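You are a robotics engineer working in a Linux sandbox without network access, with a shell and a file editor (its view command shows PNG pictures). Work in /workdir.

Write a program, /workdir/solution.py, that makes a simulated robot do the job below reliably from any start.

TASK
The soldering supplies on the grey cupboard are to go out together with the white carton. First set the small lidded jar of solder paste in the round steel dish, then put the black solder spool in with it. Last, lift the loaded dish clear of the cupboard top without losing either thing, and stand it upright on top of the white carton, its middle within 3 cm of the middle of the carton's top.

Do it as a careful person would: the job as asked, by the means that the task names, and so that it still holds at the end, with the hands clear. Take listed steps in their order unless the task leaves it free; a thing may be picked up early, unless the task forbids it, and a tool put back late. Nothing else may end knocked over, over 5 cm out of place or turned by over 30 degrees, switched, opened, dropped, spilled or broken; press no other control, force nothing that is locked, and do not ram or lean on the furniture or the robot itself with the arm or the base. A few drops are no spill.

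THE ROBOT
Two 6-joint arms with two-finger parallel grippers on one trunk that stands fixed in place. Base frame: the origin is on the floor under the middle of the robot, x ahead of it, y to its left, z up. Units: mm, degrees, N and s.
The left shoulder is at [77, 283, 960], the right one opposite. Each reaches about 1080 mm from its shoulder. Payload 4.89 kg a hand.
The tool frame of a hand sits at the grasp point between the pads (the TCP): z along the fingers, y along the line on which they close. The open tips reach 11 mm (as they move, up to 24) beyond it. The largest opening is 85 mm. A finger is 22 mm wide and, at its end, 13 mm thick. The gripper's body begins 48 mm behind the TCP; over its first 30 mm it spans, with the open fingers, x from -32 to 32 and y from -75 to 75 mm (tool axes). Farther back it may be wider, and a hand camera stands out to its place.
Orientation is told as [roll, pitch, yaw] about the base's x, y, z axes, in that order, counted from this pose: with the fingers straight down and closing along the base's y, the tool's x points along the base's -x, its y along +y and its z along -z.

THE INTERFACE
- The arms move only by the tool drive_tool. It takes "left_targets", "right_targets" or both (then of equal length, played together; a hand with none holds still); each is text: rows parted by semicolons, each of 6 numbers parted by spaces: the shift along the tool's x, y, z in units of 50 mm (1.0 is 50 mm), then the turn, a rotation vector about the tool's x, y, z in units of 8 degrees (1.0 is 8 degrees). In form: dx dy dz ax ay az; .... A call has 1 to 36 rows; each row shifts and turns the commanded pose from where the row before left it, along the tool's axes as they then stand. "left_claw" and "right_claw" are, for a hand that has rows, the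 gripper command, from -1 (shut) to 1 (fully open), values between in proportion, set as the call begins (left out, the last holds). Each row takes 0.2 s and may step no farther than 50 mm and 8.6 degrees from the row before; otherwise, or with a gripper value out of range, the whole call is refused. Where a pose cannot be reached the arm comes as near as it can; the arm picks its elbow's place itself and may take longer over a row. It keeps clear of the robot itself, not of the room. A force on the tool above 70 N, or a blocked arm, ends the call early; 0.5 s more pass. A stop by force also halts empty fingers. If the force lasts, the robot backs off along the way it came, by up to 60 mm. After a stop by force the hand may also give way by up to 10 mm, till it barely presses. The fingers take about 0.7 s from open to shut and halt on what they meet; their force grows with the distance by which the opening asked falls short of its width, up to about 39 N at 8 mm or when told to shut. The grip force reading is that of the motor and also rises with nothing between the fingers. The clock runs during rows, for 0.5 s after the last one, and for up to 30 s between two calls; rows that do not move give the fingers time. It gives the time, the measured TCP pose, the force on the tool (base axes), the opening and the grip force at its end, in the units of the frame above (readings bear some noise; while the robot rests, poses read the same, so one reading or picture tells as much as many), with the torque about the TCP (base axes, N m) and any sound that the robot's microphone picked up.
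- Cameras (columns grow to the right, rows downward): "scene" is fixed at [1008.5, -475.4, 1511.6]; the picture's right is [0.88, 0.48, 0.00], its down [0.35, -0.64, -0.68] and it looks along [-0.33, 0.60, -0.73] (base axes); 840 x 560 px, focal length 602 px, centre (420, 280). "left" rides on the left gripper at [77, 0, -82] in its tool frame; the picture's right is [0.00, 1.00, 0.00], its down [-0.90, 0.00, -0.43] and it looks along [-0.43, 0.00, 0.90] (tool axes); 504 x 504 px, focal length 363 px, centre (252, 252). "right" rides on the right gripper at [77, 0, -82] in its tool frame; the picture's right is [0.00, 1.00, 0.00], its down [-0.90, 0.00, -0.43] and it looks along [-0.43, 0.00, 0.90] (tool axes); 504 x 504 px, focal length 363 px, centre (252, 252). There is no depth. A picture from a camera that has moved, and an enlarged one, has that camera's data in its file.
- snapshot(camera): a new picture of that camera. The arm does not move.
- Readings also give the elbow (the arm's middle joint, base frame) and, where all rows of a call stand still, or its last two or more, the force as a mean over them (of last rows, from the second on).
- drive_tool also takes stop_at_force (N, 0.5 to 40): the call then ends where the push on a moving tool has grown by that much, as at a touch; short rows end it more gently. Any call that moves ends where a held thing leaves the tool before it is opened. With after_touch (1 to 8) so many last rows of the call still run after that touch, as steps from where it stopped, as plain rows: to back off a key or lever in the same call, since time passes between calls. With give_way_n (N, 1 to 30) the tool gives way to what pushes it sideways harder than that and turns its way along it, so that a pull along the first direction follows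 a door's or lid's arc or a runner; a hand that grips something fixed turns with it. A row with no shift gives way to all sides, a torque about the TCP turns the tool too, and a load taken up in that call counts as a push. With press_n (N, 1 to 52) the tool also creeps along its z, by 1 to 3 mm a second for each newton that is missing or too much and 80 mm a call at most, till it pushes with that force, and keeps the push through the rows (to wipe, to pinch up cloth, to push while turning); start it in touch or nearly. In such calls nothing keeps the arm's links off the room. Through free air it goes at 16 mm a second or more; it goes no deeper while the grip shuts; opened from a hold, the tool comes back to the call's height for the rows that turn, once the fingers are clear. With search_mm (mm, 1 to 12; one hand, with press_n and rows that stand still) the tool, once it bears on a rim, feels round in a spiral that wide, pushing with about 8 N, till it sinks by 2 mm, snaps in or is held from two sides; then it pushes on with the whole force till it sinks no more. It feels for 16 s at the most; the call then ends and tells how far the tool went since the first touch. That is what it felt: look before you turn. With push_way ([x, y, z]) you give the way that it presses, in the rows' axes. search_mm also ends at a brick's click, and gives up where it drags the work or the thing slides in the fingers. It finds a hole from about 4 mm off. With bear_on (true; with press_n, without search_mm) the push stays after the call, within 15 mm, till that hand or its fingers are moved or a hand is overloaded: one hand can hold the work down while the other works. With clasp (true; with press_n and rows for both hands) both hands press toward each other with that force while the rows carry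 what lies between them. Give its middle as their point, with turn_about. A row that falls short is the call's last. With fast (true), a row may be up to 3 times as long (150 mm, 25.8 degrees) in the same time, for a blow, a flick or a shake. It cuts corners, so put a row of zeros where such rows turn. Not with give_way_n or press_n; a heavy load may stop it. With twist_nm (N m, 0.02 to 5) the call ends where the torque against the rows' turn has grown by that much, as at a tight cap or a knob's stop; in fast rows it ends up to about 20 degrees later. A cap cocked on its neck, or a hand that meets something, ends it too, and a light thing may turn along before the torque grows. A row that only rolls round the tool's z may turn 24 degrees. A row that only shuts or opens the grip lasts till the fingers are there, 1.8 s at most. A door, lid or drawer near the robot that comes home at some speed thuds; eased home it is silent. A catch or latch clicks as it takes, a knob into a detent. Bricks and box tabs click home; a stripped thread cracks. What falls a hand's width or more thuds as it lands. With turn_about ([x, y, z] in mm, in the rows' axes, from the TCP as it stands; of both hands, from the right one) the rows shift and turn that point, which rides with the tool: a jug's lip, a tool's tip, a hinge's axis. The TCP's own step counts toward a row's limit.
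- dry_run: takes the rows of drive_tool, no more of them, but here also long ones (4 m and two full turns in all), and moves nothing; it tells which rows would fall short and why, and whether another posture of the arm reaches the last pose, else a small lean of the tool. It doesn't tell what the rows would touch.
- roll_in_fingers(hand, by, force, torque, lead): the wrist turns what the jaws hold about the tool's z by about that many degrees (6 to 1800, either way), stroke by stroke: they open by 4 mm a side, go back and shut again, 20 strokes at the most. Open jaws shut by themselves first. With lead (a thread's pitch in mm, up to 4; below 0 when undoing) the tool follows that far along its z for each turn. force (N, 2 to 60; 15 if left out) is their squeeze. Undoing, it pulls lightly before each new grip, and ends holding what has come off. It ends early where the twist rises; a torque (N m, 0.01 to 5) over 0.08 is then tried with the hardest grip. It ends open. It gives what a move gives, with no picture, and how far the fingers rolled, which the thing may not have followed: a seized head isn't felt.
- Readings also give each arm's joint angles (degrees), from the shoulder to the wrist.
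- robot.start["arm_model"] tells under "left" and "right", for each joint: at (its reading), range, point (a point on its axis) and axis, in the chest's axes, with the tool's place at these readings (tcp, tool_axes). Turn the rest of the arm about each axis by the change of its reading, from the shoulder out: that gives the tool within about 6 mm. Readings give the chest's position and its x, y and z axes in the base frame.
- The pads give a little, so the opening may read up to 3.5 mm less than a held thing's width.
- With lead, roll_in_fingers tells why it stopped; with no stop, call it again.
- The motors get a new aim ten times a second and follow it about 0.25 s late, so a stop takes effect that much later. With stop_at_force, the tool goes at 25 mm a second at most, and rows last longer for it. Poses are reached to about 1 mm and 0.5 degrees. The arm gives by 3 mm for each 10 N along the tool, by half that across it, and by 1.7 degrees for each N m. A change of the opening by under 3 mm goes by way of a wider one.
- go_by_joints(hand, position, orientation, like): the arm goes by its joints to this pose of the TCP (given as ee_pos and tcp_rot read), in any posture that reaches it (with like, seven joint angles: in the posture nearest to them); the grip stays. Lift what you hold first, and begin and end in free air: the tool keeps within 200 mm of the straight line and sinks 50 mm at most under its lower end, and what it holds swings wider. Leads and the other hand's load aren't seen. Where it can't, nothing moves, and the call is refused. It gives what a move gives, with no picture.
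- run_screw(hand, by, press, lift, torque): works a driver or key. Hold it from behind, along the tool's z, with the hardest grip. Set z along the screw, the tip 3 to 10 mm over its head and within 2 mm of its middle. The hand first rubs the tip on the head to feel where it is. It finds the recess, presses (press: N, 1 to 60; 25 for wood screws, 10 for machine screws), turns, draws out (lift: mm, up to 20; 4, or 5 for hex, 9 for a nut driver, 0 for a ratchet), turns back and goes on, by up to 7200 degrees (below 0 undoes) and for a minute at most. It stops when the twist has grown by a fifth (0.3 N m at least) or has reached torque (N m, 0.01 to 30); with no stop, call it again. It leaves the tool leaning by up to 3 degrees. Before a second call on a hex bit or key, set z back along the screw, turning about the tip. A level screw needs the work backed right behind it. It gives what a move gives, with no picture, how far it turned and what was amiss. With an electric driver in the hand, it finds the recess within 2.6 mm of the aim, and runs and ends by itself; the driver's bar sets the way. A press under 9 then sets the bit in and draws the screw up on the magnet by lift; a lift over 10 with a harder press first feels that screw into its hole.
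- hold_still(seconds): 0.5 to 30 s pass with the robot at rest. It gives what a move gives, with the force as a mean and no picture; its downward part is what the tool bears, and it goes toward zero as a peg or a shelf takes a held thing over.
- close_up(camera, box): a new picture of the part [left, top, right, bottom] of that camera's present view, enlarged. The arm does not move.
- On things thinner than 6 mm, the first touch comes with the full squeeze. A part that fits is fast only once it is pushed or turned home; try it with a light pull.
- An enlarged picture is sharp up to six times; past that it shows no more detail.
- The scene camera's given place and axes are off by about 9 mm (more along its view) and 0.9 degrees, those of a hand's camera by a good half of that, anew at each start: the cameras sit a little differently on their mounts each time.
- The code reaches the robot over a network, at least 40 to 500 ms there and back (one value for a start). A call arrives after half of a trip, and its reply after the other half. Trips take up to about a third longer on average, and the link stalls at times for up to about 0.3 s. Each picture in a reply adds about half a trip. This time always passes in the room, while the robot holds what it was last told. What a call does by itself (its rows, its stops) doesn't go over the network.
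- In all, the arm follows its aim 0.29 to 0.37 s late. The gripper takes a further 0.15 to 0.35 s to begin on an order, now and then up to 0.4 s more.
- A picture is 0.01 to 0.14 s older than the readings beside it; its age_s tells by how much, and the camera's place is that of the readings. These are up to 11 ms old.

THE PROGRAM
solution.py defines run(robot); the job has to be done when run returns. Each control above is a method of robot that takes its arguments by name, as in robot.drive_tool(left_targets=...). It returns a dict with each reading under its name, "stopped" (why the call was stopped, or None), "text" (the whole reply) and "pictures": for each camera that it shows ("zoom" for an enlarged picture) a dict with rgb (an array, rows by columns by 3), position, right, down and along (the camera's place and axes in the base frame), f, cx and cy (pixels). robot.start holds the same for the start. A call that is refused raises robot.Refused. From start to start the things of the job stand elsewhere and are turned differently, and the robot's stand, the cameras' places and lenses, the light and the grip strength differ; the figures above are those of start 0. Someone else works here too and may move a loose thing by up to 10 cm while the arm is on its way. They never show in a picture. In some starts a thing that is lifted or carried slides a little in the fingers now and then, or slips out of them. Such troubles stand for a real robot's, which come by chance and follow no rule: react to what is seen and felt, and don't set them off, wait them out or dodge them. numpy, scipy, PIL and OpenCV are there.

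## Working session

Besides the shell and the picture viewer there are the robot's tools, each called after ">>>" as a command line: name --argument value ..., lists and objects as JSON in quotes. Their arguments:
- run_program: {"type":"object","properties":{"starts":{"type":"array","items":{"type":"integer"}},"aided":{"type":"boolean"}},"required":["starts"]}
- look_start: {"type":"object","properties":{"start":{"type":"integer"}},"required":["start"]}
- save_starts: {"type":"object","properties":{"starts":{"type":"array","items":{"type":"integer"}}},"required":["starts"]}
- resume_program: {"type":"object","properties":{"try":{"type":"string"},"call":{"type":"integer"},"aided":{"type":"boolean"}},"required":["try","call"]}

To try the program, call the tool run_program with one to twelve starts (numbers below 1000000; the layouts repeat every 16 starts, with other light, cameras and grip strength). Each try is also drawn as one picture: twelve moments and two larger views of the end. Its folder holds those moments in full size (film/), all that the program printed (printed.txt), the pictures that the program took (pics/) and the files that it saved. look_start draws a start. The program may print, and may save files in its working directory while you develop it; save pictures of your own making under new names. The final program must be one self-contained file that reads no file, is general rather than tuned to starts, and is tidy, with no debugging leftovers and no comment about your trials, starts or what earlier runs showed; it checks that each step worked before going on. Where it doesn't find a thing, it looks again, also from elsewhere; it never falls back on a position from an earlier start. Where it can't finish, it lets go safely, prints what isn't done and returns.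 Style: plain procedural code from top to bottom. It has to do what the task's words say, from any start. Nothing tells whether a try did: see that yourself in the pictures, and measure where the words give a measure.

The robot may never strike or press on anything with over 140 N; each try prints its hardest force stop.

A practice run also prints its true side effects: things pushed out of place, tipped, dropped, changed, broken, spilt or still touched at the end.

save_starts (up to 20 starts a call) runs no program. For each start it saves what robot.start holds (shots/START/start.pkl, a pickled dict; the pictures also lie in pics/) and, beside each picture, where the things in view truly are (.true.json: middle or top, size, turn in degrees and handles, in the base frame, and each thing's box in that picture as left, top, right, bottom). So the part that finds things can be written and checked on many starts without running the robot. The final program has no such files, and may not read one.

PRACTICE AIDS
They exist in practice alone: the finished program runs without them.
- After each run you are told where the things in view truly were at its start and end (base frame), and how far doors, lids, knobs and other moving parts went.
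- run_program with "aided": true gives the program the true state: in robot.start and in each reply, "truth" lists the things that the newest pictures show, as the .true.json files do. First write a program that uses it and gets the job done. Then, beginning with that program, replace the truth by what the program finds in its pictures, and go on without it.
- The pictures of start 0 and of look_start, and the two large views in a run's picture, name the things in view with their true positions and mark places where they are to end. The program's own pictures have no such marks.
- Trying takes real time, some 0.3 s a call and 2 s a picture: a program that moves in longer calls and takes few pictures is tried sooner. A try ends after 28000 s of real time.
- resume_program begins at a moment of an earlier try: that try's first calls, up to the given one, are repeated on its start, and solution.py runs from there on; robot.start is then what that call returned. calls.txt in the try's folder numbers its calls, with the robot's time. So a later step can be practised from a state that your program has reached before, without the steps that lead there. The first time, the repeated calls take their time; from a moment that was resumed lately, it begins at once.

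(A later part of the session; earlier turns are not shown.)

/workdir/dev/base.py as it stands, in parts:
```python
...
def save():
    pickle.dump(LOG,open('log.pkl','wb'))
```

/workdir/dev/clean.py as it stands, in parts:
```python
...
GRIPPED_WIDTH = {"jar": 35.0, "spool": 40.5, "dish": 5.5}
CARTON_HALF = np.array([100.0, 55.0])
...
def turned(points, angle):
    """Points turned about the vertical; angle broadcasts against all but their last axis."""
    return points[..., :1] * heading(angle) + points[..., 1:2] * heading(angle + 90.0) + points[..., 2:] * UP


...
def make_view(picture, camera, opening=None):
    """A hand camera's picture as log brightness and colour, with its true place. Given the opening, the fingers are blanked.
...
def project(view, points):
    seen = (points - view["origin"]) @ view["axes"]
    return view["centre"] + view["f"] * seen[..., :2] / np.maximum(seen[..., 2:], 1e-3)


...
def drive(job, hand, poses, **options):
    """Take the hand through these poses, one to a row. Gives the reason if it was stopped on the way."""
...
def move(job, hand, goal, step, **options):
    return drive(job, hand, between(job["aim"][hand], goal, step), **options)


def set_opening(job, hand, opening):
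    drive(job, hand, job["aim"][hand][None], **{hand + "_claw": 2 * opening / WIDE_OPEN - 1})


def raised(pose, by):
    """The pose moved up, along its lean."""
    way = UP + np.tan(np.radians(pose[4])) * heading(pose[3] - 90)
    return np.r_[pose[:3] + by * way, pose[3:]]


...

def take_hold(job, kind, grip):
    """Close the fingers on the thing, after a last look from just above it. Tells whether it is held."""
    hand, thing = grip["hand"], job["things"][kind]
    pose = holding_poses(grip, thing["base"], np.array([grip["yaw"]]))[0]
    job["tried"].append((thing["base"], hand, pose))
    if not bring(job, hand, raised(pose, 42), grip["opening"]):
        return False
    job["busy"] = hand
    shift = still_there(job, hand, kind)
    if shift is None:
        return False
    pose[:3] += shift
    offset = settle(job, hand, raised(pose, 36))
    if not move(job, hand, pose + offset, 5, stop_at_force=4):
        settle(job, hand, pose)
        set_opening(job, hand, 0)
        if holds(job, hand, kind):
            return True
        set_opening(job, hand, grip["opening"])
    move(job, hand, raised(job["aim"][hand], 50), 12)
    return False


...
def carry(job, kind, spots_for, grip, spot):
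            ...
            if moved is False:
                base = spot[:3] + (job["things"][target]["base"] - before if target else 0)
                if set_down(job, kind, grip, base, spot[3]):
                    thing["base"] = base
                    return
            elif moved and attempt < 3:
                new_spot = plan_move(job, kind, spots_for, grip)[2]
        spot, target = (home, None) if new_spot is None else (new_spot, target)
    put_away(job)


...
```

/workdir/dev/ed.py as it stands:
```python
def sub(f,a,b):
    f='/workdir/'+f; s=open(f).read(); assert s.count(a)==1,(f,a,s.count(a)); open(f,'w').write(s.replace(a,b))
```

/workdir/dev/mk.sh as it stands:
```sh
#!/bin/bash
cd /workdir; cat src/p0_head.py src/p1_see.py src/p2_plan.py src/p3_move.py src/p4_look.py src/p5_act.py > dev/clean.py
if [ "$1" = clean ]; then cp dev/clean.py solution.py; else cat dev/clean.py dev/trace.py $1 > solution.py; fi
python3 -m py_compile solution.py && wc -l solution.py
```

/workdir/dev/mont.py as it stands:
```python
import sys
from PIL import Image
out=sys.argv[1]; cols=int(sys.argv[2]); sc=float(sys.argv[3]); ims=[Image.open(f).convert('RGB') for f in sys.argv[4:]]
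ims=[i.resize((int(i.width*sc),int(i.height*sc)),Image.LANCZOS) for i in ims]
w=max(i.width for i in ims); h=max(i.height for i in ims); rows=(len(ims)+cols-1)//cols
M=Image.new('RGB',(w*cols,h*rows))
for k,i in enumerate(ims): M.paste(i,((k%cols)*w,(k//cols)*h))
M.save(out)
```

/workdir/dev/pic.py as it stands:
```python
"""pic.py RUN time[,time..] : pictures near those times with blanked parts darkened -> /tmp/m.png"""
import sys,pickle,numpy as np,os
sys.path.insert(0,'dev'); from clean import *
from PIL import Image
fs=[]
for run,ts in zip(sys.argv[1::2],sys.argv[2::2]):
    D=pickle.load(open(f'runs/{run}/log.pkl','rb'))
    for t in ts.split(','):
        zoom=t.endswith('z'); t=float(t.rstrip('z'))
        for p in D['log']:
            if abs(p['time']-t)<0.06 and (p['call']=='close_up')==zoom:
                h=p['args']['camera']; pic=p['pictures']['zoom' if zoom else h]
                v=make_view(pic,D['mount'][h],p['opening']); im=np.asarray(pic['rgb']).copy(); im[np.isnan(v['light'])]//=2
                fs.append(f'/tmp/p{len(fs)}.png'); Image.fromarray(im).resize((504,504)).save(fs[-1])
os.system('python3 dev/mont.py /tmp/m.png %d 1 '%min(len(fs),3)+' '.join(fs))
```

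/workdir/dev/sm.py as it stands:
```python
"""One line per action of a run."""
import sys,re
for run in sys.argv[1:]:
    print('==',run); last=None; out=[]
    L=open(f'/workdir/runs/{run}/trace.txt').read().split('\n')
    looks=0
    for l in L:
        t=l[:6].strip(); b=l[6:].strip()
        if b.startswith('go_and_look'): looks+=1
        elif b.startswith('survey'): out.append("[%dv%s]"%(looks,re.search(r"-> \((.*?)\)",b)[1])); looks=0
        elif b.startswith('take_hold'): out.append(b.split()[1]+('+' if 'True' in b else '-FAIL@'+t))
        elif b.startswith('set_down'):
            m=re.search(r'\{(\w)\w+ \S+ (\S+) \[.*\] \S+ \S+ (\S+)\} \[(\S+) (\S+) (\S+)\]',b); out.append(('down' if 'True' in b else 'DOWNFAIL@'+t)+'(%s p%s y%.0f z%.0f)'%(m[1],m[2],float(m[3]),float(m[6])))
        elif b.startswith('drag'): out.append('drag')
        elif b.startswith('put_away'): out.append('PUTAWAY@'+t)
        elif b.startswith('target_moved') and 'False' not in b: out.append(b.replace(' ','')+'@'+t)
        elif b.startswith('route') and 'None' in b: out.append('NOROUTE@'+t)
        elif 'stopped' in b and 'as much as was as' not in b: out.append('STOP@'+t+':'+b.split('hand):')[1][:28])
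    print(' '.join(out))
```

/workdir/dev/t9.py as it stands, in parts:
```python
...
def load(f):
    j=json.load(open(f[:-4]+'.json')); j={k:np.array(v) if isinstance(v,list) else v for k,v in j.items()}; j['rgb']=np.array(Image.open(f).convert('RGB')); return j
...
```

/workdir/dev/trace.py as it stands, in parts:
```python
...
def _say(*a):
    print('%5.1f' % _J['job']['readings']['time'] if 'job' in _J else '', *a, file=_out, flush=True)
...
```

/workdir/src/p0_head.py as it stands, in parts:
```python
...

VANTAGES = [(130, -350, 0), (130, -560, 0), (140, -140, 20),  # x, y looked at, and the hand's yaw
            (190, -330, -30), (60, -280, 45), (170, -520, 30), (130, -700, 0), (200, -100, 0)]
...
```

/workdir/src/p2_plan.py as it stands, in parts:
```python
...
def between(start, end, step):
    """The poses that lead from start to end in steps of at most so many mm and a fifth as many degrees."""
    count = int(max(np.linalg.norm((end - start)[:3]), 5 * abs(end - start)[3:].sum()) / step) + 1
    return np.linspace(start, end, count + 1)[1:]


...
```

View /tmp/m.png

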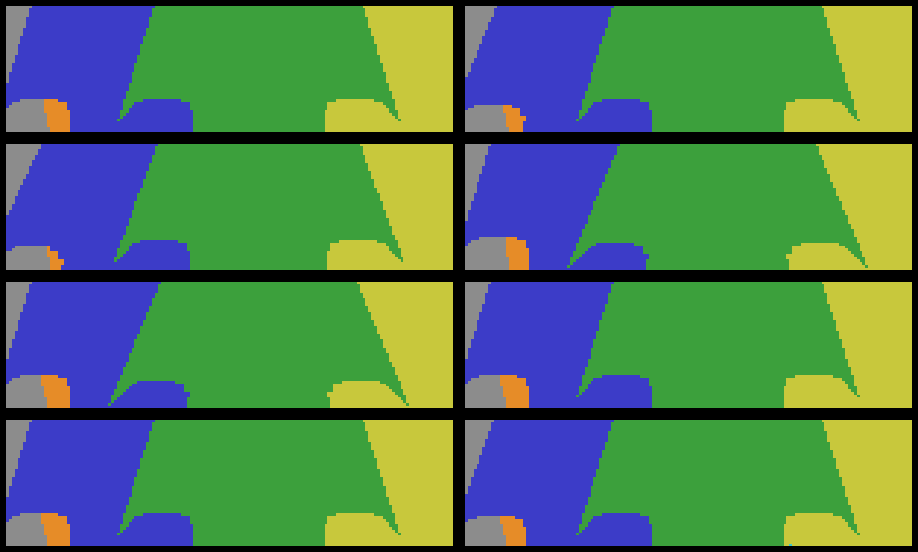

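```bash
cd /workdir && python3 - <<'E'
exec(open('dev/ed.py').read())
sub('src/p0_head.py','(130, -350, 0), (130, -560, 0), (140, -140, 20),','(130, -350, 0), (140, -140, 20), (130, -560, 0),')
import glob,re
for f in sorted(glob.glob('runs/0*/trace.txt')):
    L=open(f).read().split('\n')
    for i,l in enumerate(L):
        if 'put_away' in l:
            th=[x for x in L[:i] if 'take_hold' in x][-1]; tr0=[x for x in L[:i] if 'TRUTH' in x]; tr1=[x for x in L[i:] if 'TRUTH' in x]
            kind=th.split()[2]
            g=lambda t: (re.search(r"\('%s', (\[.*?\]), \S+ (\d+)"%kind,t) or [0,'?','?'])
            after=[g(t) for t in tr1 if g(t)[1]!='?'][:1]
            print(f.split('/')[1],kind,'held at',th[:6],'|',L[i-2][:75],'| before',g(tr0[-1])[1],'after',after and (after[0][1],after[0][2]))
E
```

```text
011_start48 dish held at 190.9  | 190.9    drive left [827.5, 91.6, 902.1] [-8.3, 0.2, 9.9] F [1.0, 0.4, 0.9] | before [835.0, 46.0, 818.0] after ('[834.0, 44.0, 818.0]', '0')
011_start48 dish held at 222.3  | 222.3 take_hold dish -> True  | before [834.0, 44.0, 818.0] after ('[832.0, 51.0, 818.0]', '0')
011_start48 dish held at 251.3  | 292.0    drive left [831.0, 98.4, 845.8] [-8.3, -10.2, 1.3] F [-0.2, -0.2,  | before [783.0, -11.0, 993.0] after ('[837.0, 52.0, 818.0]', '0')
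011_start48 dish held at 323.2  | 363.3    drive left [835.1, 100.7, 848.8] [-8.5, -10.0, 1.6] F [0.8, 0.1, - | before [781.0, 4.0, 986.0] after ('[837.0, 52.0, 818.0]', '0')
011_start48 dish held at 391.4  | 391.4 take_hold dish -> True  | before [837.0, 52.0, 818.0] after ('[836.0, 93.0, 818.0]', '0')
012_start52 spool held at  85.4  |  87.1    drive left [848.9, 68.2, 876.4] [-0.2, 0.4, -46.6] F [0.1, -1.1, 1 | before [804.0, 183.0, 815.0] after ('[859.0, 61.0, 819.0]', '0')
015_start57 dish held at 220.3  | 220.3    drive left [859.1, 78.1, 893.8] [-8.5, -9.8, -28.6] F [0.6, 0.1, 0 | before [836.0, 37.0, 818.0] after ('[836.0, 35.0, 818.0]', '0')
015_start57 dish held at 304.4  | 304.4 take_hold dish -> True  | before [838.0, 36.0, 818.0] after ('[852.0, 50.0, 818.0]', '0')
015_start65 spool held at  83.8  |  85.5    drive left [791.5, 102.6, 876.4] [0.0, -9.9, 60.1] F [-0.1, -0.1,  | before [796.0, 101.0, 815.0] after ('[796.0, 102.0, 815.0]', '0')
016_start67 dish held at 225.1  | 225.1 take_hold dish -> True  | before [805.0, 64.0, 818.0] after ('[810.0, 83.0, 818.0]', '0')
019_start105 spool held at 179.0  | 180.9    drive left [780.9, 245.6, 874.5] [-0.1, -40.1, 32.8] F [0.0, 0.6,  | before [773.0, 382.0, 815.0] after ('[784.0, 301.0, 815.0]', '0')
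019_start105 dish held at 316.7  | 316.7 take_hold dish -> True  | before [836.0, 36.0, 818.0] after ('[854.0, 60.0, 818.0]', '0')
019_start93 spool held at 105.8  | 105.8    drive left [958.9, 61.9, 871.6] [0.1, -20.0, -50.2] F [-0.2, -0.8, | before [972.0, 55.0, 815.0] after ('[965.0, 50.0, 815.0]', '0')
019_start93 spool held at 182.3  | 183.9    drive left [867.8, 128.2, 877.1] [0.4, -19.9, -20.0] F [0.3, -0.5, | before [874.0, 130.0, 815.0] after ('[884.0, 138.0, 815.0]', '0')
```

```bash
cd /workdir && cat > dev/x3.py <<'E'

# experiment: lose the thing once at an awkward place, to see how it lands
_travel = travel; _lost = []
def travel(job, hand, goal, balls, room, step):
    if job["holding"] and not _lost:
        kind = job["holding"][1]
        seed = int(abs(job["robot"].start["left_ft_force"][0]) * 10 + abs(job["robot"].start["right_ft_force"][1]) * 100 + job["robot"].start["left_ee_pos"][0])
        rng = np.random.default_rng(seed)
        if kind == LOSE:
            th = job["things"]; start = job["aim"][hand].copy()
            poses = between(start, goal, 2)
            held = turned(th[kind]["base"] - start[:3], -start[3]) * [1, 1, 0]
            at = poses[:, :3] + turned(held, poses[:, 3])
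            if kind == "spool":
                d = np.linalg.norm((at - th["dish"]["base"])[:, :2], axis=1); want = rng.uniform(30, 62)
            else:
                d = (abs(turned(at - th["carton"]["base"], -th["carton"]["turn"])[:, :2]) - CARTON_HALF).max(1); want = rng.uniform(-5, 42)
            if (d < want).any():
                i = np.argmax(d < want); _lost.append(1)
                move(job, hand, poses[i], step)
                _say("LOSE", kind, want)
                set_opening(job, hand, GRIPPED_WIDTH[kind] + 12); drive(job, hand, np.tile(job["aim"][hand], (4, 1)))
                move(job, hand, raised(job["aim"][hand], 30), 12); set_opening(job, hand, 0)
                return False
    return _travel(job, hand, goal, balls, room, step)
E
(cat dev/x3.py; echo 'LOSE="spool"') > /tmp/x.py; dev/mk.sh /tmp/x.py
```

```text
1158 solution.py
```

>>> run_program --starts '[112,113,114,116,117,118,119,127]' --aided true

```text
start 112: the program ran to its end; ended at 161 s after 101 calls; force stops 0; side effects: none; picture: runs/021_start112/film.png
truly, at the start (base frame, mm): solder paste jar middle [920.0, 150.0, 814.0], turned -90.0 degrees; steel dish middle [834.0, 44.0, 818.0], turned 55.0 degrees; solder spool middle [844.0, 171.0, 815.0], turned -29.0 degrees; sealed carton of phone screens middle [830.0, -140.0, 830.0], turned -90.0 degrees; blue keypad phone middle [830.0, -310.0, 806.0], turned -90.0 degrees; flat battery middle [850.0, 260.0, 802.0], turned -94.0 degrees; new battery middle [850.0, 350.0, 802.0], turned -84.0 degrees
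truly, at the end (base frame, mm): solder paste jar middle [808.0, 47.0, 818.0], turned -89.0 degrees; steel dish middle [832.0, 43.0, 818.0], turned 56.0 degrees; solder spool middle [850.0, 80.0, 851.0], turned -7.0 degrees; sealed carton of phone screens middle [830.0, -140.0, 830.0], turned -90.0 degrees
truly, parts that move: buzzers drawer slides from 0 (shut) to 113 (open) mm: 0 at the start, 0 to 0 on the way, 0 at the end; shields drawer slides from 0 (shut) to 113 (open) mm: -0 at the start, -0 to -0 on the way, -0 at the end; speakers drawer slides from 0 (shut) to 113 (open) mm: -0 at the start, -0 to -0 on the way, -0 at the end; flex strips drawer slides from 0 (shut) to 113 (open) mm: 0 at the start, 0 to 0 on the way, 0 at the end; sockets drawer slides from 0 (shut) to 113 (open) mm: -0 at the start, -0 to -0 on the way, -0 at the end; picks drawer slides from 0 (shut) to 113 (open) mm: 0 at the start, 0 to 0 on the way, 0 at the end; sim trays drawer slides from 0 (shut) to 113 (open) mm: 0 at the start, 0 to 0 on the way, 0 at the end; ports drawer slides from 0 (shut) to 113 (open) mm: 0 at the start, 0 to 0 on the way, 0 at the end
the job is not finished: could not find the spool

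start 113: the program ran to its end; ended at 281 s after 150 calls; force stops 0; side effects: none; picture: runs/021_start113/film.png
truly, at the start (base frame, mm): solder paste jar middle [920.0, 100.0, 814.0], turned -90.0 degrees; steel dish middle [850.0, 0.0, 818.0], turned -90.0 degrees; solder spool middle [796.0, 101.0, 815.0], turned 60.0 degrees; sealed carton of phone screens middle [830.0, -190.0, 830.0], turned -90.0 degrees; blue keypad phone middle [830.0, -360.0, 806.0], turned -90.0 degrees
truly, at the end (base frame, mm): solder paste jar middle [810.0, -201.0, 878.0], turned -48.0 degrees; steel dish middle [831.0, -189.0, 878.0], turned -49.0 degrees; solder spool middle [843.0, -184.0, 879.0], turned -53.0 degrees; sealed carton of phone screens middle [830.0, -190.0, 830.0], turned -90.0 degrees
truly, parts that move: flex strips drawer slides from 0 (shut) to 113 (open) mm: 0 at the start, 0 to 0 on the way, 0 at the end; sockets drawer slides from 0 (shut) to 113 (open) mm: -0 at the start, -0 to -0 on the way, -0 at the end; antennas drawer slides from 0 (shut) to 113 (open) mm: -0 at the start, -0 to -0 on the way, -0 at the end; picks drawer slides from 0 (shut) to 113 (open) mm: 0 at the start, 0 to 0 on the way, 0 at the end; sim trays drawer slides from 0 (shut) to 113 (open) mm: 0 at the start, 0 to 0 on the way, 0 at the end; lenses drawer slides from 0 (shut) to 113 (open) mm: -0 at the start, -0 to -0 on the way, -0 at the end; mics drawer slides from 0 (shut) to 113 (open) mm: 0 at the start, 0 to 0 on the way, 0 at the end; shields drawer slides from 0 (shut) to 113 (open) mm: -0 at the start, -0 to -0 on the way, -0 at the end
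The jar and the spool are in the dish, and the dish stands on the middle of the carton.

start 114: the program ran to its end; ended at 193 s after 112 calls; force stops 0; side effects: none; picture: runs/021_start114/film.png
truly, at the start (base frame, mm): solder paste jar middle [920.0, 150.0, 814.0], turned -90.0 degrees; steel dish middle [850.0, 50.0, 818.0], turned -90.0 degrees; solder spool middle [801.0, 176.0, 815.0], turned 179.0 degrees; sealed carton of phone screens middle [830.0, -140.0, 830.0], turned -90.0 degrees; blue keypad phone middle [830.0, -310.0, 806.0], turned -90.0 degrees
truly, at the end (base frame, mm): solder paste jar middle [825.0, 52.0, 818.0], turned -100.0 degrees; steel dish middle [849.0, 49.0, 818.0], turned -90.0 degrees; solder spool middle [855.0, 70.0, 831.0], turned 75.0 degrees; sealed carton of phone screens middle [830.0, -140.0, 830.0], turned -90.0 degrees
truly, parts that move: buzzers drawer slides from 0 (shut) to 113 (open) mm: 0 at the start, 0 to 0 on the way, 0 at the end; shields drawer slides from 0 (shut) to 113 (open) mm: -0 at the start, -0 to -0 on the way, -0 at the end; speakers drawer slides from 0 (shut) to 113 (open) mm: -0 at the start, -0 to -0 on the way, -0 at the end; flex strips drawer slides from 0 (shut) to 113 (open) mm: 0 at the start, 0 to 0 on the way, 0 at the end; sockets drawer slides from 0 (shut) to 113 (open) mm: -0 at the start, -0 to -0 on the way, -0 at the end; antennas drawer slides from 0 (shut) to 113 (open) mm: -0 at the start, -0 to -0 on the way, -0 at the end; picks drawer slides from 0 (shut) to 113 (open) mm: 0 at the start, 0 to 0 on the way, 0 at the end; lenses drawer slides from 0 (shut) to 113 (open) mm: -0 at the start, -0 to -0 on the way, -0 at the end
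the job is not finished: could not find the spool

start 116: the program ran to its end; ended at 229 s after 130 calls; force stops 0; side effects: none; picture: runs/021_start116/film.png
truly, at the start (base frame, mm): solder paste jar middle [920.0, 150.0, 814.0], turned -90.0 degrees; steel dish middle [850.0, 50.0, 818.0], turned -90.0 degrees; solder spool middle [804.0, 183.0, 815.0], turned 176.0 degrees; sealed carton of phone screens middle [830.0, -140.0, 830.0], turned -90.0 degrees
truly, at the end (base frame, mm): solder paste jar middle [807.0, -146.0, 878.0], turned -85.0 degrees; steel dish middle [830.0, -140.0, 878.0], turned -64.0 degrees; solder spool middle [843.0, -139.0, 879.0], turned -72.0 degrees; sealed carton of phone screens middle [830.0, -140.0, 830.0], turned -90.0 degrees
truly, parts that move: buzzers drawer slides from 0 (shut) to 113 (open) mm: 0 at the start, 0 to 0 on the way, 0 at the end; shields drawer slides from 0 (shut) to 113 (open) mm: -0 at the start, -0 to -0 on the way, -0 at the end; speakers drawer slides from 0 (shut) to 113 (open) mm: -0 at the start, -0 to -0 on the way, -0 at the end; flex strips drawer slides from 0 (shut) to 113 (open) mm: 0 at the start, 0 to 0 on the way, 0 at the end; sockets drawer slides from 0 (shut) to 113 (open) mm: -0 at the start, -0 to -0 on the way, -0 at the end; antennas drawer slides from 0 (shut) to 113 (open) mm: -0 at the start, -0 to -0 on the way, -0 at the end; picks drawer slides from 0 (shut) to 113 (open) mm: 0 at the start, 0 to 0 on the way, 0 at the end; sim trays drawer slides from 0 (shut) to 113 (open) mm: 0 at the start, 0 to 0 on the way, 0 at the end
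The jar and the spool are in the dish, and the dish stands on the middle of the carton.

start 117: the program ran to its end; ended at 160 s after 98 calls; force stops 0; side effects: none; picture: runs/021_start117/film.png
truly, at the start (base frame, mm): solder paste jar middle [920.0, 200.0, 814.0], turned -90.0 degrees; steel dish middle [807.0, 98.0, 818.0], turned 92.0 degrees; solder spool middle [851.0, 212.0, 815.0], turned 144.0 degrees; sealed carton of phone screens middle [822.0, -97.0, 830.0], turned -82.0 degrees; flat battery middle [850.0, 310.0, 802.0], turned -94.0 degrees; new battery middle [850.0, 400.0, 802.0], turned -84.0 degrees; blue keypad phone middle [830.0, -260.0, 806.0], turned -90.0 degrees; lid middle [920.0, 200.0, 825.0], turned -90.0 degrees
truly, at the end (base frame, mm): solder paste jar middle [778.0, 103.0, 818.0], turned -104.0 degrees; steel dish middle [803.0, 97.0, 818.0], turned 87.0 degrees; solder spool middle [832.0, 125.0, 850.0], turned 46.0 degrees; sealed carton of phone screens middle [822.0, -97.0, 830.0], turned -82.0 degrees
truly, parts that move: buzzers drawer slides from 0 (shut) to 113 (open) mm: 0 at the start, 0 to 0 on the way, 0 at the end; shields drawer slides from 0 (shut) to 113 (open) mm: -0 at the start, -0 to -0 on the way, -0 at the end; speakers drawer slides from 0 (shut) to 113 (open) mm: -0 at the start, -0 to -0 on the way, -0 at the end; flex strips drawer slides from 0 (shut) to 113 (open) mm: 0 at the start, 0 to 0 on the way, 0 at the end; sockets drawer slides from 0 (shut) to 113 (open) mm: -0 at the start, -0 to -0 on the way, -0 at the end; antennas drawer slides from 0 (shut) to 113 (open) mm: -0 at the start, -0 to -0 on the way, -0 at the end; picks drawer slides from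 0 (shut) to 113 (open) mm: 0 at the start, 0 to 0 on the way, 0 at the end; sim trays drawer slides from 0 (shut) to 113 (open) mm: 0 at the start, 0 to 0 on the way, 0 at the end
the job is not finished: could not find the spool

start 118: the program ran to its end; ended at 141 s after 103 calls; force stops 0; side effects: none; picture: runs/021_start118/film.png
truly, at the start (base frame, mm): solder paste jar middle [920.0, 100.0, 814.0], turned -90.0 degrees; steel dish middle [911.0, 9.0, 818.0], turned 81.0 degrees; solder spool middle [795.0, 40.0, 815.0], turned -5.0 degrees; sealed carton of phone screens middle [830.0, -190.0, 830.0], turned -90.0 degrees; blue keypad phone middle [830.0, -360.0, 806.0], turned -90.0 degrees; flat battery middle [850.0, 210.0, 802.0], turned -94.0 degrees; new battery middle [850.0, 300.0, 802.0], turned -84.0 degrees
truly, at the end (base frame, mm): solder paste jar middle [887.0, 14.0, 818.0], turned -110.0 degrees; steel dish middle [911.0, 9.0, 818.0], turned 81.0 degrees; solder spool middle [873.0, 19.0, 850.0], turned -7.0 degrees; sealed carton of phone screens middle [830.0, -190.0, 830.0], turned -90.0 degrees
truly, parts that move: buzzers drawer slides from 0 (shut) to 113 (open) mm: 0 at the start, 0 to 0 on the way, 0 at the end; shields drawer slides from 0 (shut) to 113 (open) mm: -0 at the start, -0 to -0 on the way, -0 at the end; speakers drawer slides from 0 (shut) to 113 (open) mm: -0 at the start, -0 to -0 on the way, -0 at the end; flex strips drawer slides from 0 (shut) to 113 (open) mm: 0 at the start, 0 to 0 on the way, 0 at the end; sockets drawer slides from 0 (shut) to 113 (open) mm: -0 at the start, -0 to -0 on the way, -0 at the end; antennas drawer slides from 0 (shut) to 113 (open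) mm: -0 at the start, -0 to -0 on the way, -0 at the end; picks drawer slides from 0 (shut) to 113 (open) mm: 0 at the start, 0 to 0 on the way, 0 at the end; lenses drawer slides from 0 (shut) to 113 (open) mm: -0 at the start, -0 to -0 on the way, -0 at the end
the job is not finished: could not find the jar or the spool

start 119: the program ran to its end; ended at 285 s after 200 calls; force stops 0; side effects: none; picture: runs/021_start119/film.png
truly, at the start (base frame, mm): solder paste jar middle [920.0, 100.0, 814.0], turned -90.0 degrees; steel dish middle [823.0, -4.0, 818.0], turned 78.0 degrees; solder spool middle [844.0, 118.0, 815.0], turned -5.0 degrees; sealed carton of phone screens middle [830.0, -190.0, 830.0], turned -90.0 degrees; flat battery middle [850.0, 210.0, 802.0], turned -94.0 degrees
truly, at the end (base frame, mm): solder paste jar middle [806.0, -29.0, 818.0], turned -80.0 degrees; steel dish middle [825.0, -12.0, 818.0], turned 60.0 degrees; solder spool middle [812.0, 7.0, 823.0], turned -47.0 degrees; sealed carton of phone screens middle [830.0, -190.0, 830.0], turned -90.0 degrees
truly, parts that move: buzzers drawer slides from 0 (shut) to 113 (open) mm: 0 at the start, 0 to 0 on the way, 0 at the end; shields drawer slides from 0 (shut) to 113 (open) mm: -0 at the start, -0 to -0 on the way, -0 at the end; speakers drawer slides from 0 (shut) to 113 (open) mm: -0 at the start, -0 to -0 on the way, -0 at the end; flex strips drawer slides from 0 (shut) to 113 (open) mm: 0 at the start, 0 to 0 on the way, 0 at the end; sockets drawer slides from 0 (shut) to 113 (open) mm: -0 at the start, -0 to -0 on the way, -0 at the end; antennas drawer slides from 0 (shut) to 113 (open) mm: -0 at the start, -0 to -0 on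 the way, -0 at the end; picks drawer slides from 0 (shut) to 113 (open) mm: 0 at the start, 0 to 0 on the way, 0 at the end; sim trays drawer slides from 0 (shut) to 113 (open) mm: 0 at the start, 0 to 0 on the way, 0 at the end
the job is not finished: could not find the spool

start 127: the program ran to its end; ended at 141 s after 93 calls; force stops 0; side effects: none; picture: runs/021_start127/film.png
truly, at the start (base frame, mm): solder paste jar middle [870.0, 150.0, 814.0], turned -90.0 degrees; steel dish middle [764.0, 53.0, 818.0], turned 12.0 degrees; solder spool middle [803.0, 173.0, 815.0], turned -79.0 degrees; sealed carton of phone screens middle [780.0, -140.0, 830.0], turned -90.0 degrees; blue keypad phone middle [780.0, -310.0, 806.0], turned -90.0 degrees; wiping cloth middle [944.0, -273.0, 803.0]; battery charger middle [940.0, -60.0, 813.0], turned -90.0 degrees; flat battery middle [800.0, 260.0, 802.0], turned -94.0 degrees
truly, at the end (base frame, mm): solder paste jar middle [740.0, 59.0, 818.0], turned -111.0 degrees; steel dish middle [764.0, 54.0, 818.0], turned 12.0 degrees; solder spool middle [844.0, 186.0, 810.0], turned -56.0 degrees; sealed carton of phone screens middle [780.0, -140.0, 830.0], turned -90.0 degrees
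truly, parts that move: buzzers drawer slides from 0 (shut) to 113 (open) mm: 0 at the start, 0 to 0 on the way, 0 at the end; shields drawer slides from 0 (shut) to 113 (open) mm: -0 at the start, -0 to -0 on the way, -0 at the end; speakers drawer slides from 0 (shut) to 113 (open) mm: -0 at the start, -0 to -0 on the way, -0 at the end; flex strips drawer slides from 0 (shut) to 113 (open) mm: 0 at the start, 0 to 0 on the way, 0 at the end; sockets drawer slides from 0 (shut) to 113 (open) mm: -0 at the start, -0 to -0 on the way, -0 at the end; antennas drawer slides from 0 (shut) to 113 (open) mm: -0 at the start, -0 to -0 on the way, -0 at the end; sim trays drawer slides from 0 (shut) to 113 (open) mm: 0 at the start, 0 to 0 on the way, 0 at the end; picks drawer slides from 0 (shut) to 113 (open) mm: 0 at the start, 0 to 0 on the way, 0 at the end
the job is not finished: could not find the spool
```

```bash
cd /workdir && cat > dev/after.py <<'E'
"""first survey picture after the LOSE event of each run"""
import sys,pickle,re,os,numpy as np
sys.path.insert(0,'dev'); from clean import *
from PIL import Image
fs=[]
for run in sys.argv[1:]:
    L=open(f'runs/{run}/trace.txt').read().split('\n'); i=[k for k,l in enumerate(L) if 'LOSE' in l]
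    if not i: print(run,'no loss'); continue
    t=float(L[i[0]][:6]); D=pickle.load(open(f'runs/{run}/log.pkl','rb'))
    p=[p for p in D['log'] if p['time']>t and p['call']=='snapshot'][0]
    T={x['name']:x for x in p['truth']}
    print(run,L[i[0]][6:],[(n.split()[-1],T[n]['centre'],T[n]['tilt']) for n in ('solder paste jar','steel dish','solder spool') if n in T])
    h=p['args']['camera']; v=make_view(p['pictures'][h],D['mount'][h])
    c=project(v,(np.array(T['steel dish']['centre'])+np.array(T['solder spool']['centre']))/2)
    fs.append(f'/tmp/p{len(fs)}.png'); Image.fromarray(np.asarray(p['pictures'][h]['rgb'])).crop([c[0]-100,c[1]-100,c[0]+100,c[1]+100]).resize((300,300),Image.LANCZOS).save(fs[-1])
os.system('python3 dev/mont.py /tmp/m.png 4 1 '+' '.join(fs))
E
python3 dev/after.py $(ls runs | grep ^021); python3 dev/sm.py $(ls runs | grep ^021)
```

```text
021_start112 LOSE spool 43.6386999755661 [('jar', [808.0, 47.0, 818.0], 0), ('dish', [832.0, 43.0, 818.0], 0), ('spool', [850.0, 80.0, 851.0], 8)]
021_start113 LOSE spool 46.816104435421586 [('jar', [825.0, 7.0, 818.0], 0), ('dish', [849.0, 1.0, 818.0], 0), ('spool', [876.0, 76.0, 815.0], 0)]
021_start114 LOSE spool 40.50894390945241 [('jar', [825.0, 52.0, 818.0], 0), ('dish', [849.0, 49.0, 818.0], 0), ('spool', [855.0, 70.0, 831.0], 90)]
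021_start116 LOSE spool 48.306940289291006 [('jar', [823.0, 57.0, 818.0], 0), ('dish', [846.0, 50.0, 818.0], 0), ('spool', [834.0, 140.0, 815.0], 0)]
021_start117 LOSE spool 44.587260468373245 [('jar', [778.0, 103.0, 818.0], 0), ('dish', [803.0, 97.0, 818.0], 0), ('spool', [832.0, 125.0, 850.0], 0)]
021_start118 LOSE spool 36.47455212723845 [('jar', [887.0, 14.0, 818.0], 0), ('dish', [911.0, 9.0, 818.0], 0), ('spool', [873.0, 19.0, 850.0], 3)]
021_start119 LOSE spool 45.17028693609737 [('jar', [793.0, 2.0, 818.0], 0), ('dish', [819.0, -2.0, 818.0], 0), ('spool', [822.0, 18.0, 819.0], 0)]
021_start127 LOSE spool 56.728561450025154 [('jar', [740.0, 59.0, 818.0], 0), ('dish', [764.0, 54.0, 818.0], 0), ('spool', [844.0, 186.0, 810.0], 174)]
== 021_start112
[1v] jar+ down(l p-10 y-10 z804) [1v] spool+ PUTAWAY@96.7 [8vspool]
== 021_start113
[1v] jar+ down(l p-10 y-10 z805) [1v] spool-FAIL@86.8 [1v] spool+ PUTAWAY@140.1 [3v] spool+ down(l p-10 y40 z804) [1v] dish+ down(l p-10 y-20 z860) [1v]
== 021_start114
[1v] jar+ down(l p-10 y0 z804) [1v] spool-FAIL@80.1 [1v] spool+ PUTAWAY@130.1 [8vspool]
== 021_start116
[1v] jar+ down(l p-10 y10 z804) [1v] spool+ PUTAWAY@115.1 [1v] spool+ down(l p0 y-120 z804) [1v] dish+ down(l p-10 y-30 z860) [1v]
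== 021_start117
[1v] jar+ down(l p-10 y0 z804) [1v] spool+ PUTAWAY@106.5 [8vspool]
== 021_start118
[1v] jar+ down(l p-10 y10 z804) [1v] spool+ PUTAWAY@83.2 [8vjar spool]
== 021_start119
[1v] jar+ down(l p-10 y-10 z804) [1v] spool+ STOP@75.7: the held thing left the too PUTAWAY@81.1 [1v] spool+ PUTAWAY@116.0 [1v] dish+ STOP@141.8: the held thing left the too PUTAWAY@147.3 [1v] dish+ STOP@171.0: the held thing left the too PUTAWAY@176.1 [1v] dish-FAIL@189.4 [1v] dish-FAIL@202.9 [1v] dish-FAIL@216.2 [1v] dish-FAIL@230.8 [8vspool]
== 021_start127
[1v] jar+ down(l p-10 y10 z804) [1v] spool+ PUTAWAY@93.6 [8vspool]
```

View /tmp/m.png

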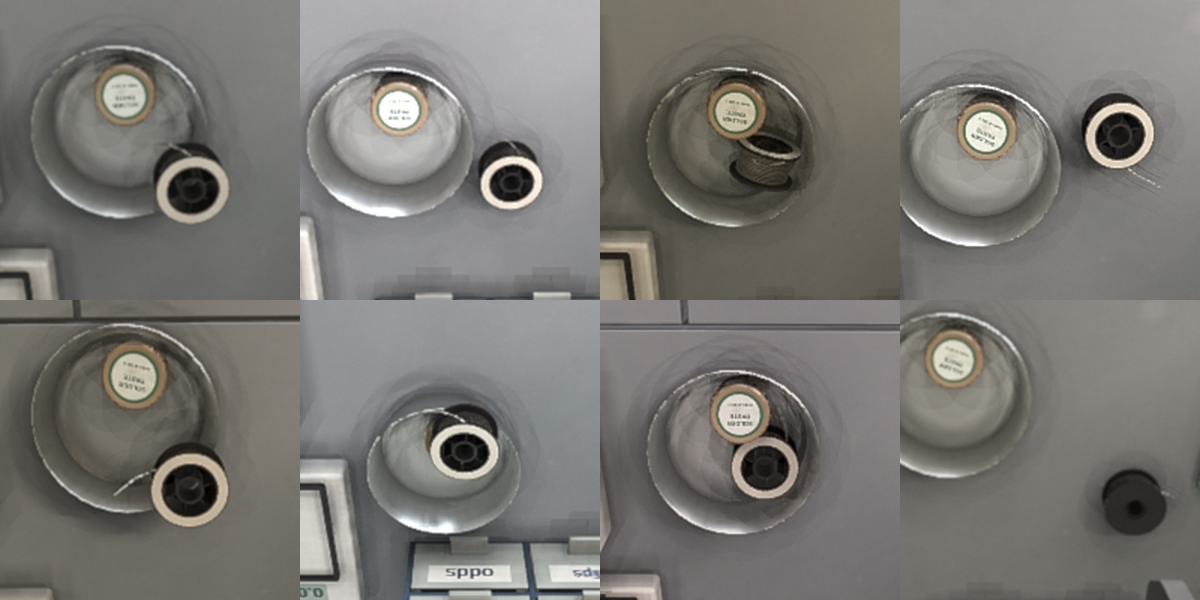

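```bash
cd /workdir && awk '$1>120 && $1<260' runs/021_start119/trace.txt | grep -v 'spot_round\|find_corner\|find_carton\|measure_round\|go_and_look\|identify carton\|settle\|survey' | cut -c1-200 | sed "s/('screens.*//" | head -90; python3 dev/pic.py 021_start119 $(grep "still_there dish" runs/021_start119/trace.txt | awk '{print $1}' | tail -6 | paste -sd,)
```

```text
133.8    TRUTH ('jar', [793.0, 2.0, 818.0], -92.0, 0) ('dish', [819.0, -2.0, 818.0], 76.0, 0) ('spool', [822.0, 18.0, 819.0], -55.0, 0) 
133.8 still_there dish -> [-0.0 1.5 0.2] 
135.0    drive right [858.9, -25.3, 835.6] [8.4, -9.9, 58.5] F [-0.1, -0.1, -0.1] open 19.0 
140.2    drive right [859.4, -26.7, 837.2] [8.4, -9.9, 58.6] F [-1.4, -0.2, -0.2] open 3.0 
141.8 take_hold dish -> True 
141.8    drive right [859.3, -25.3, 907.0] [8.4, -9.9, 58.5] F [0.6, -0.7, -0.3] open 0.0 stopped in row 7 (right hand): the held thing left the tool; the commanded pose is now the
144.1    drive right [859.3, -25.4, 907.0] [8.4, -9.9, 58.5] F [1.0, 0.2, -0.5] open 16.8 
147.3 put_away  -> None 
150.3    drive right [788.8, 19.8, 1044.6] [-0.1, -5.1, 0.0] F [0.2, -0.1, -0.1] open 85.2 
153.0    TRUTH ('jar', [798.0, 3.0, 818.0], -95.0, 0) ('dish', [823.0, -1.0, 818.0], 74.0, 0) ('spool', [827.0, 18.0, 819.0], -56.0, 0) 
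153.0 identify dish -> {dish [824.5 -0.6 799.8] 0.00} 
153.0 identify jar -> {jar [799.0 3.6 804.1] 0.00} 
153.0 identify spool -> {spool [834.7 17.0 804.0] 169.00 False} 
153.0 plan_move dish carton_spots -> (3.32 {right 8.30 0 [0.0 48.1 -36.8] 18.50 0.04 50.00} [831.2 -190.4 860.0 30.0 0.0]) 
153.0    drive right [788.8, 19.8, 1044.6] [-0.1, -5.1, 0.0] F [0.4, -0.5, 0.4] open 18.7 
161.1    TRUTH ('jar', [798.0, 3.0, 818.0], -95.0, 0) ('dish', [823.0, -1.0, 818.0], 74.0, 0) ('spool', [827.0, 18.0, 819.0], -56.0, 0) 
161.1 still_there dish -> [-0.9 1.2 0.3] 
164.2    drive right [860.3, -31.0, 837.4] [8.2, 0.0, 49.8] F [-0.1, 0.2, 0.3] open 18.7 
169.4    drive right [859.8, -30.1, 837.7] [8.5, -0.1, 49.9] F [-0.8, -0.6, 1.7] open 4.9 
171.0 take_hold dish -> True 
171.0    drive right [859.1, -31.7, 908.7] [8.2, 0.0, 49.8] F [0.7, -0.7, 0.3] open 0.1 stopped in row 7 (right hand): the held thing left the tool; the commanded pose is now the
173.6    drive right [859.1, -31.8, 908.6] [8.2, 0.0, 49.8] F [0.3, -0.4, 0.6] open 16.9 
176.1 put_away  -> None 
178.8    drive right [784.3, 21.6, 1005.8] [-0.1, -5.3, 0.0] F [-0.3, -0.4, 0.2] open 85.1 
181.5    TRUTH ('jar', [810.0, 1.0, 819.0], -119.0, 2) ('dish', [834.0, -10.0, 818.0], 56.0, 0) ('spool', [841.0, 8.0, 819.0], -77.0, 0) 
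181.5 identify dish -> {dish [835.0 -9.4 799.7] 0.00} 
181.5 identify jar -> {jar [810.7 1.9 804.4] 0.00} 
181.5 identify spool -> {spool [847.2 4.2 804.0] 144.00 False} 
181.5 plan_move dish carton_spots -> (2.75 {right 8.30 -10 [2.2 48.0 -36.6] 18.50 0.04 -40.00} [830.2 -190.1 860.0 -30.0 -0.0]) 
181.5    drive right [784.3, 21.6, 1005.8] [-0.1, -5.3, 0.0] F [-0.1, -0.2, -0.2] open 18.4 
189.4    TRUTH ('jar', [810.0, 1.0, 819.0], -119.0, 2) ('dish', [834.0, -10.0, 818.0], 56.0, 0) ('spool', [841.0, 8.0, 819.0], -77.0, 0) 
189.4 still_there dish -> None 
189.4 take_hold dish -> False 
192.1    drive right [782.8, 23.7, 1006.9] [0.1, -5.3, 0.2] F [0.2, -0.4, -0.6] open 85.0 
194.8    TRUTH ('jar', [810.0, 1.0, 819.0], -119.0, 2) ('dish', [834.0, -10.0, 818.0], 56.0, 0) ('spool', [841.0, 8.0, 819.0], -77.0, 0) 
194.8 identify dish -> {dish [835.1 -9.3 799.8] 0.00} 
194.8 identify jar -> {jar [810.8 1.9 804.4] 0.00} 
194.8 identify spool -> {spool [847.4 4.3 804.0] 143.00 False} 
194.8 plan_move dish carton_spots -> (2.72 {right 8.30 -20 [4.4 48.0 -36.0] 18.50 0.36 -40.00} [830.8 -190.2 860.0 -30.0 -0.0]) 
194.8    drive right [782.8, 23.7, 1006.9] [0.1, -5.3, 0.2] F [0.2, -0.9, 0.3] open 18.3 
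202.9    TRUTH ('jar', [810.0, 1.0, 819.0], -119.0, 2) ('dish', [833.0, -10.0, 818.0], 56.0, 0) ('spool', [840.0, 7.0, 819.0], -77.0, 0) 
202.9 still_there dish -> None 
202.9 take_hold dish -> False 
205.8    drive right [782.5, 21.9, 1004.7] [-0.2, -5.3, 0.1] F [-0.1, -0.1, -0.6] open 85.2 
208.6    TRUTH ('jar', [810.0, 1.0, 819.0], -119.0, 2) ('dish', [833.0, -10.0, 818.0], 56.0, 0) ('spool', [840.0, 7.0, 819.0], -77.0, 0) 
208.6 identify dish -> {dish [834.6 -9.6 800.0] 0.00} 
208.6 identify jar -> {jar [810.5 1.8 804.4] 0.00} 
208.6 identify spool -> {spool [847.1 3.9 804.1] 142.00 False} 
208.6 plan_move dish carton_spots -> (3.32 {right 8.30 -10 [2.2 48.0 -36.6] 18.50 0.04 50.00} [830.8 -190.3 860.0 30.0 0.0]) 
208.6    drive right [782.5, 21.9, 1004.7] [-0.2, -5.3, 0.1] F [-0.5, 0.2, -1.1] open 18.6 
216.2    TRUTH ('jar', [828.0, -39.0, 828.0], -90.0, 26) ('dish', [837.0, -16.0, 831.0], 61.0, 26) ('spool', [851.0, -6.0, 840.0], -80.0, 47) 
216.2 still_there dish -> None 
216.2 take_hold dish -> False 
219.0    drive right [783.6, 23.2, 1005.1] [0.2, -5.3, 0.1] F [-0.4, 1.0, -0.2] open 85.3 
221.8    TRUTH ('jar', [823.0, -35.0, 818.0], -89.0, 0) ('dish', [824.0, -9.0, 818.0], 65.0, 0) ('spool', [837.0, -1.0, 819.0], -59.0, 0) 
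221.8 identify dish -> {dish [825.3 -8.7 800.0] 0.00} 
221.8 identify jar -> {jar [824.2 -34.1 804.2] 0.00} 
221.8 identify spool -> {spool [844.6 -2.4 804.2] 163.00 True} 
221.8 plan_move dish carton_spots -> (2.41 {right 8.30 0 [0.0 48.1 -36.8] 18.50 0.04 -80.00} [830.8 -190.0 860.0 -30.0 -0.0]) 
221.8    drive right [783.6, 23.2, 1005.1] [0.1, -5.3, 0.1] F [0.3, -0.9, 0.3] open 18.8 
230.8    TRUTH ('jar', [807.0, -37.0, 836.0], -92.0, 51) ('dish', [820.0, -16.0, 843.0], 67.0, 51) ('spool', [805.0, 0.0, 831.0], -48.0, 39) 
230.8 still_there dish -> None 
230.8 take_hold dish -> False 
234.5    drive right [783.4, 23.3, 1005.1] [0.1, -5.4, 0.0] F [0.4, 1.1, -0.5] open 84.7 
237.2    TRUTH ('jar', [806.0, -29.0, 818.0], -80.0, 0) ('dish', [825.0, -12.0, 818.0], 60.0, 0) ('spool', [812.0, 7.0, 823.0], -47.0, 11) 
237.2 identify dish -> {dish [826.4 -12.4 799.7] 0.00} 
237.2 identify jar -> {jar [806.7 -29.0 804.1] 0.00} 
237.2 identify spool -> None 
242.4    TRUTH ('jar', [806.0, -29.0, 818.0], -80.0, 0) ('dish', [825.0, -12.0, 818.0], 60.0, 0) ('spool', [812.0, 7.0, 823.0], -47.0, 11) 
242.4 identify spool -> None 
247.0    TRUTH ('jar', [806.0, -29.0, 818.0], -80.0, 0) ('dish', [825.0, -12.0, 818.0], 60.0, 0) ('spool', [812.0, 7.0, 823.0], -47.0, 11) 
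247.0 identify spool -> None 
256.2    TRUTH ('jar', [806.0, -29.0, 818.0], -80.0, 0) ('dish', [825.0, -12.0, 818.0], 60.0, 0) ('spool', [812.0, 7.0, 823.0], -47.0, 11) 
256.2 identify spool -> None 
```

View /tmp/m.png

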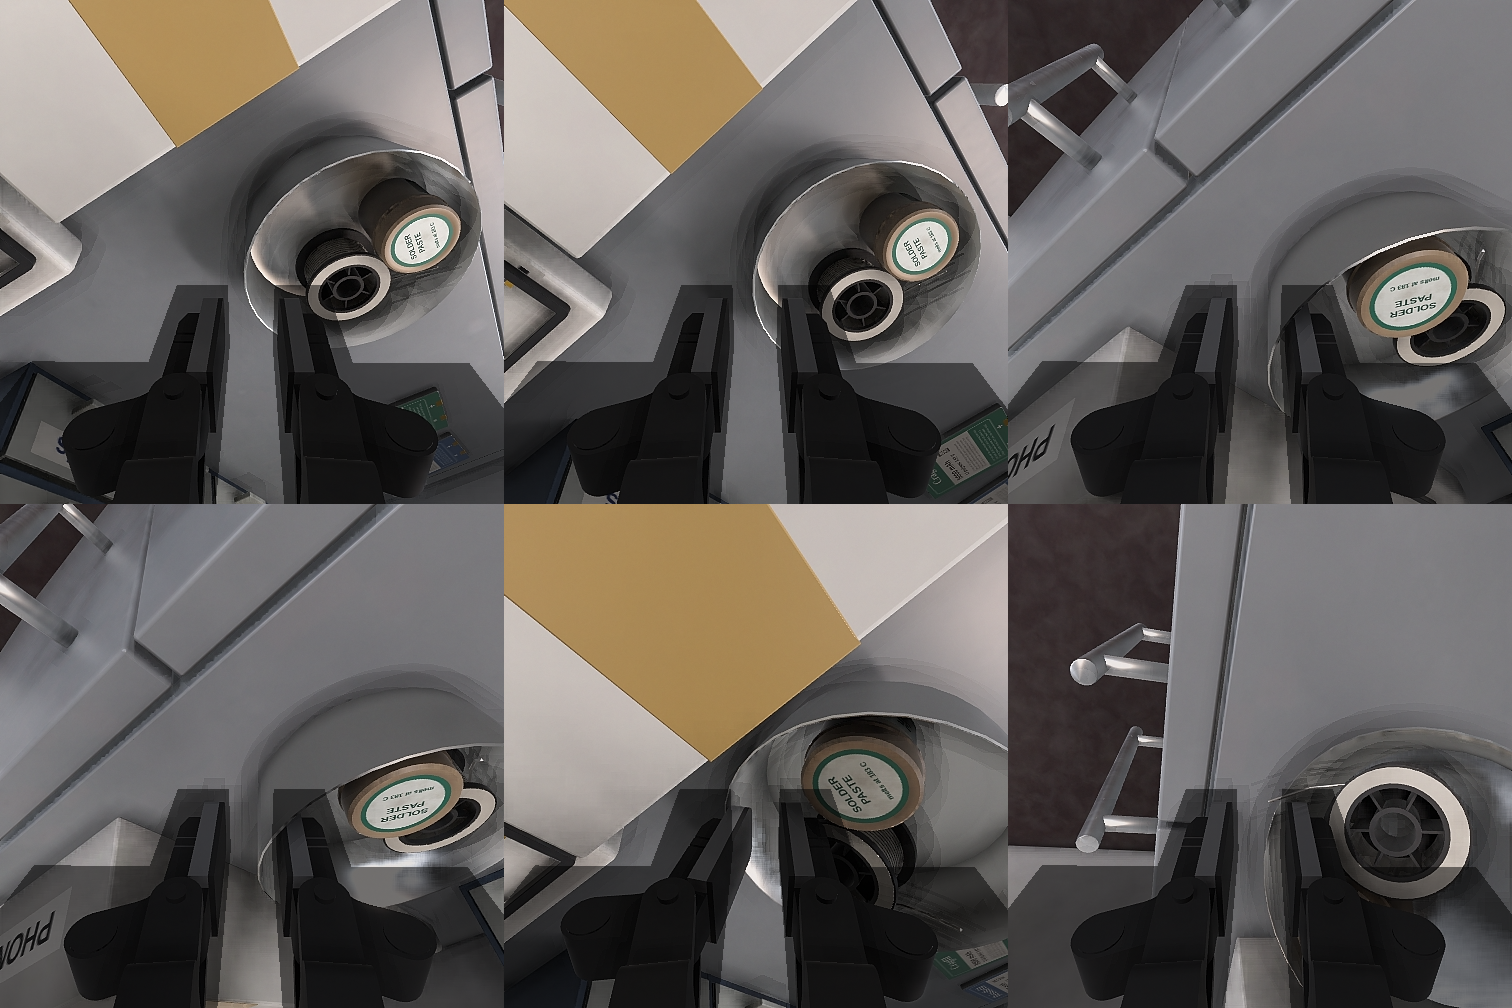

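```bash
cd /workdir && awk '$2>168 && $2<183' runs/021_start119/calls.txt; cat > solution.py <<'E'
def run(robot):
    print(robot.start['text'][:700])
E
```

```text
121 168.5 s drive_tool
122 169.4 s drive_tool
123 171.0 s drive_tool
124 173.6 s drive_tool
125 175.0 s drive_tool
126 176.1 s drive_tool
127 178.8 s drive_tool
128 180.6 s drive_tool
129 181.5 s drive_tool
130 181.6 s snapshot
131 182.5 s close_up
```

>>> resume_program --try "021_start119" --call 126 --aided true

```text
start 119: the program ran to its end; ended at 175 s after 0 calls; force stops 0; side effects: none; picture: runs/022_start119/film.png
truly, at the start (base frame, mm): solder paste jar middle [920.0, 100.0, 814.0], turned -90.0 degrees; steel dish middle [823.0, -4.0, 818.0], turned 78.0 degrees; solder spool middle [844.0, 118.0, 815.0], turned -5.0 degrees; sealed carton of phone screens middle [830.0, -190.0, 830.0], turned -90.0 degrees; flat battery middle [850.0, 210.0, 802.0], turned -94.0 degrees
truly, at the end (base frame, mm): solder paste jar middle [816.0, -2.0, 818.0], turned -108.0 degrees; steel dish middle [833.0, -6.0, 818.0], turned 74.0 degrees; solder spool middle [826.0, 72.0, 817.0], turned -38.0 degrees; sealed carton of phone screens middle [830.0, -190.0, 830.0], turned -90.0 degrees; lid middle [816.0, -2.0, 829.0], turned -108.0 degrees; battery charger middle [990.0, -110.0, 813.0], turned -90.0 degrees; sockets drawer middle [1069.0, 27.0, 922.0], slid to -0.0 (shut 0.0, open 113.0); picks drawer middle [1069.0, 27.0, 870.0], slid to 0.0 (shut 0.0, open 113.0); shields drawer middle [1069.0, 27.0, 974.0], slid to -0.0 (shut 0.0, open 113.0); odds drawer middle [1069.0, 27.0, 818.0], slid to -0.0 (shut 0.0, open 113.0); buzzers drawer middle [1069.0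, 27.0, 1026.0], slid to 0.0 (shut 0.0, open 113.0); antennas drawer middle [1069.0, 116.0, 922.0], slid to -0.0 (shut 0.0, open 113.0); lenses drawer middle [1069.0, 116.0, 870.0], slid to -0.0 (shut 0.0, open 113.0); flex strips drawer middle [1069.0, 116.0, 974.0], slid to 0.0 (shut 0.0, open 113.0); flat battery middle [850.0, 210.0, 802.0], turned -94.0 degrees; clips drawer middle [1069.0, 116.0, 818.0], slid to 0.0 (shut 0.0, open 113.0)
truly, parts that move: buzzers drawer slides from 0 (shut) to 113 (open) mm: 0 at the start, 0 to 0 on the way, 0 at the end; shields drawer slides from 0 (shut) to 113 (open) mm: -0 at the start, -0 to -0 on the way, -0 at the end; speakers drawer slides from 0 (shut) to 113 (open) mm: -0 at the start, -0 to -0 on the way, -0 at the end; flex strips drawer slides from 0 (shut) to 113 (open) mm: 0 at the start, 0 to 0 on the way, 0 at the end; sockets drawer slides from 0 (shut) to 113 (open) mm: -0 at the start, -0 to -0 on the way, -0 at the end; antennas drawer slides from 0 (shut) to 113 (open) mm: -0 at the start, -0 to -0 on the way, -0 at the end; picks drawer slides from 0 (shut) to 113 (open) mm: 0 at the start, 0 to 0 on the way, 0 at the end; sim trays drawer slides from 0 (shut) to 113 (open) mm: 0 at the start, 0 to 0 on the way, 0 at the end
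time: 174.6
left_ee_pos: [342.1, 250.2, 1078.1]
left_tcp_rot: [0.0, -0.1, -0.4]
left_ft_force: [0.1, 0.3, 0.1]
left_moment: [-0.02, 0.04, 0.0]
left_opening: 85.0
left_grip_force: 0.2
left_joint angles: [7.0, -26.7, 0.0, 119.6, 93.0, 90.0, 6.7]
left_elbow: [-129.6, 437.8, 1339.2]
right_ee_pos: [860.4, -37.2, 921.0]
right_tcp_rot: [8.2, -0.7, 50.0]
right_ft_force: [-0.2, 0.2, -0.4]
right_moment: [0.0, 0.0, -0.01]
right_opening: 16.9
right_grip_force: 0.0
right_joint angles: [14.9, 73.6, 0.0, 3.4, 72.8, 82.9, -35.4]
right_elbow: [448.4, -305.7, 1079.6]
right hand out of reach, approached as far as the arm can: row 2 (row 2: joint 3 at its end (1 is at the shoulder); short by 10.0 mm and 0.0 deg
```

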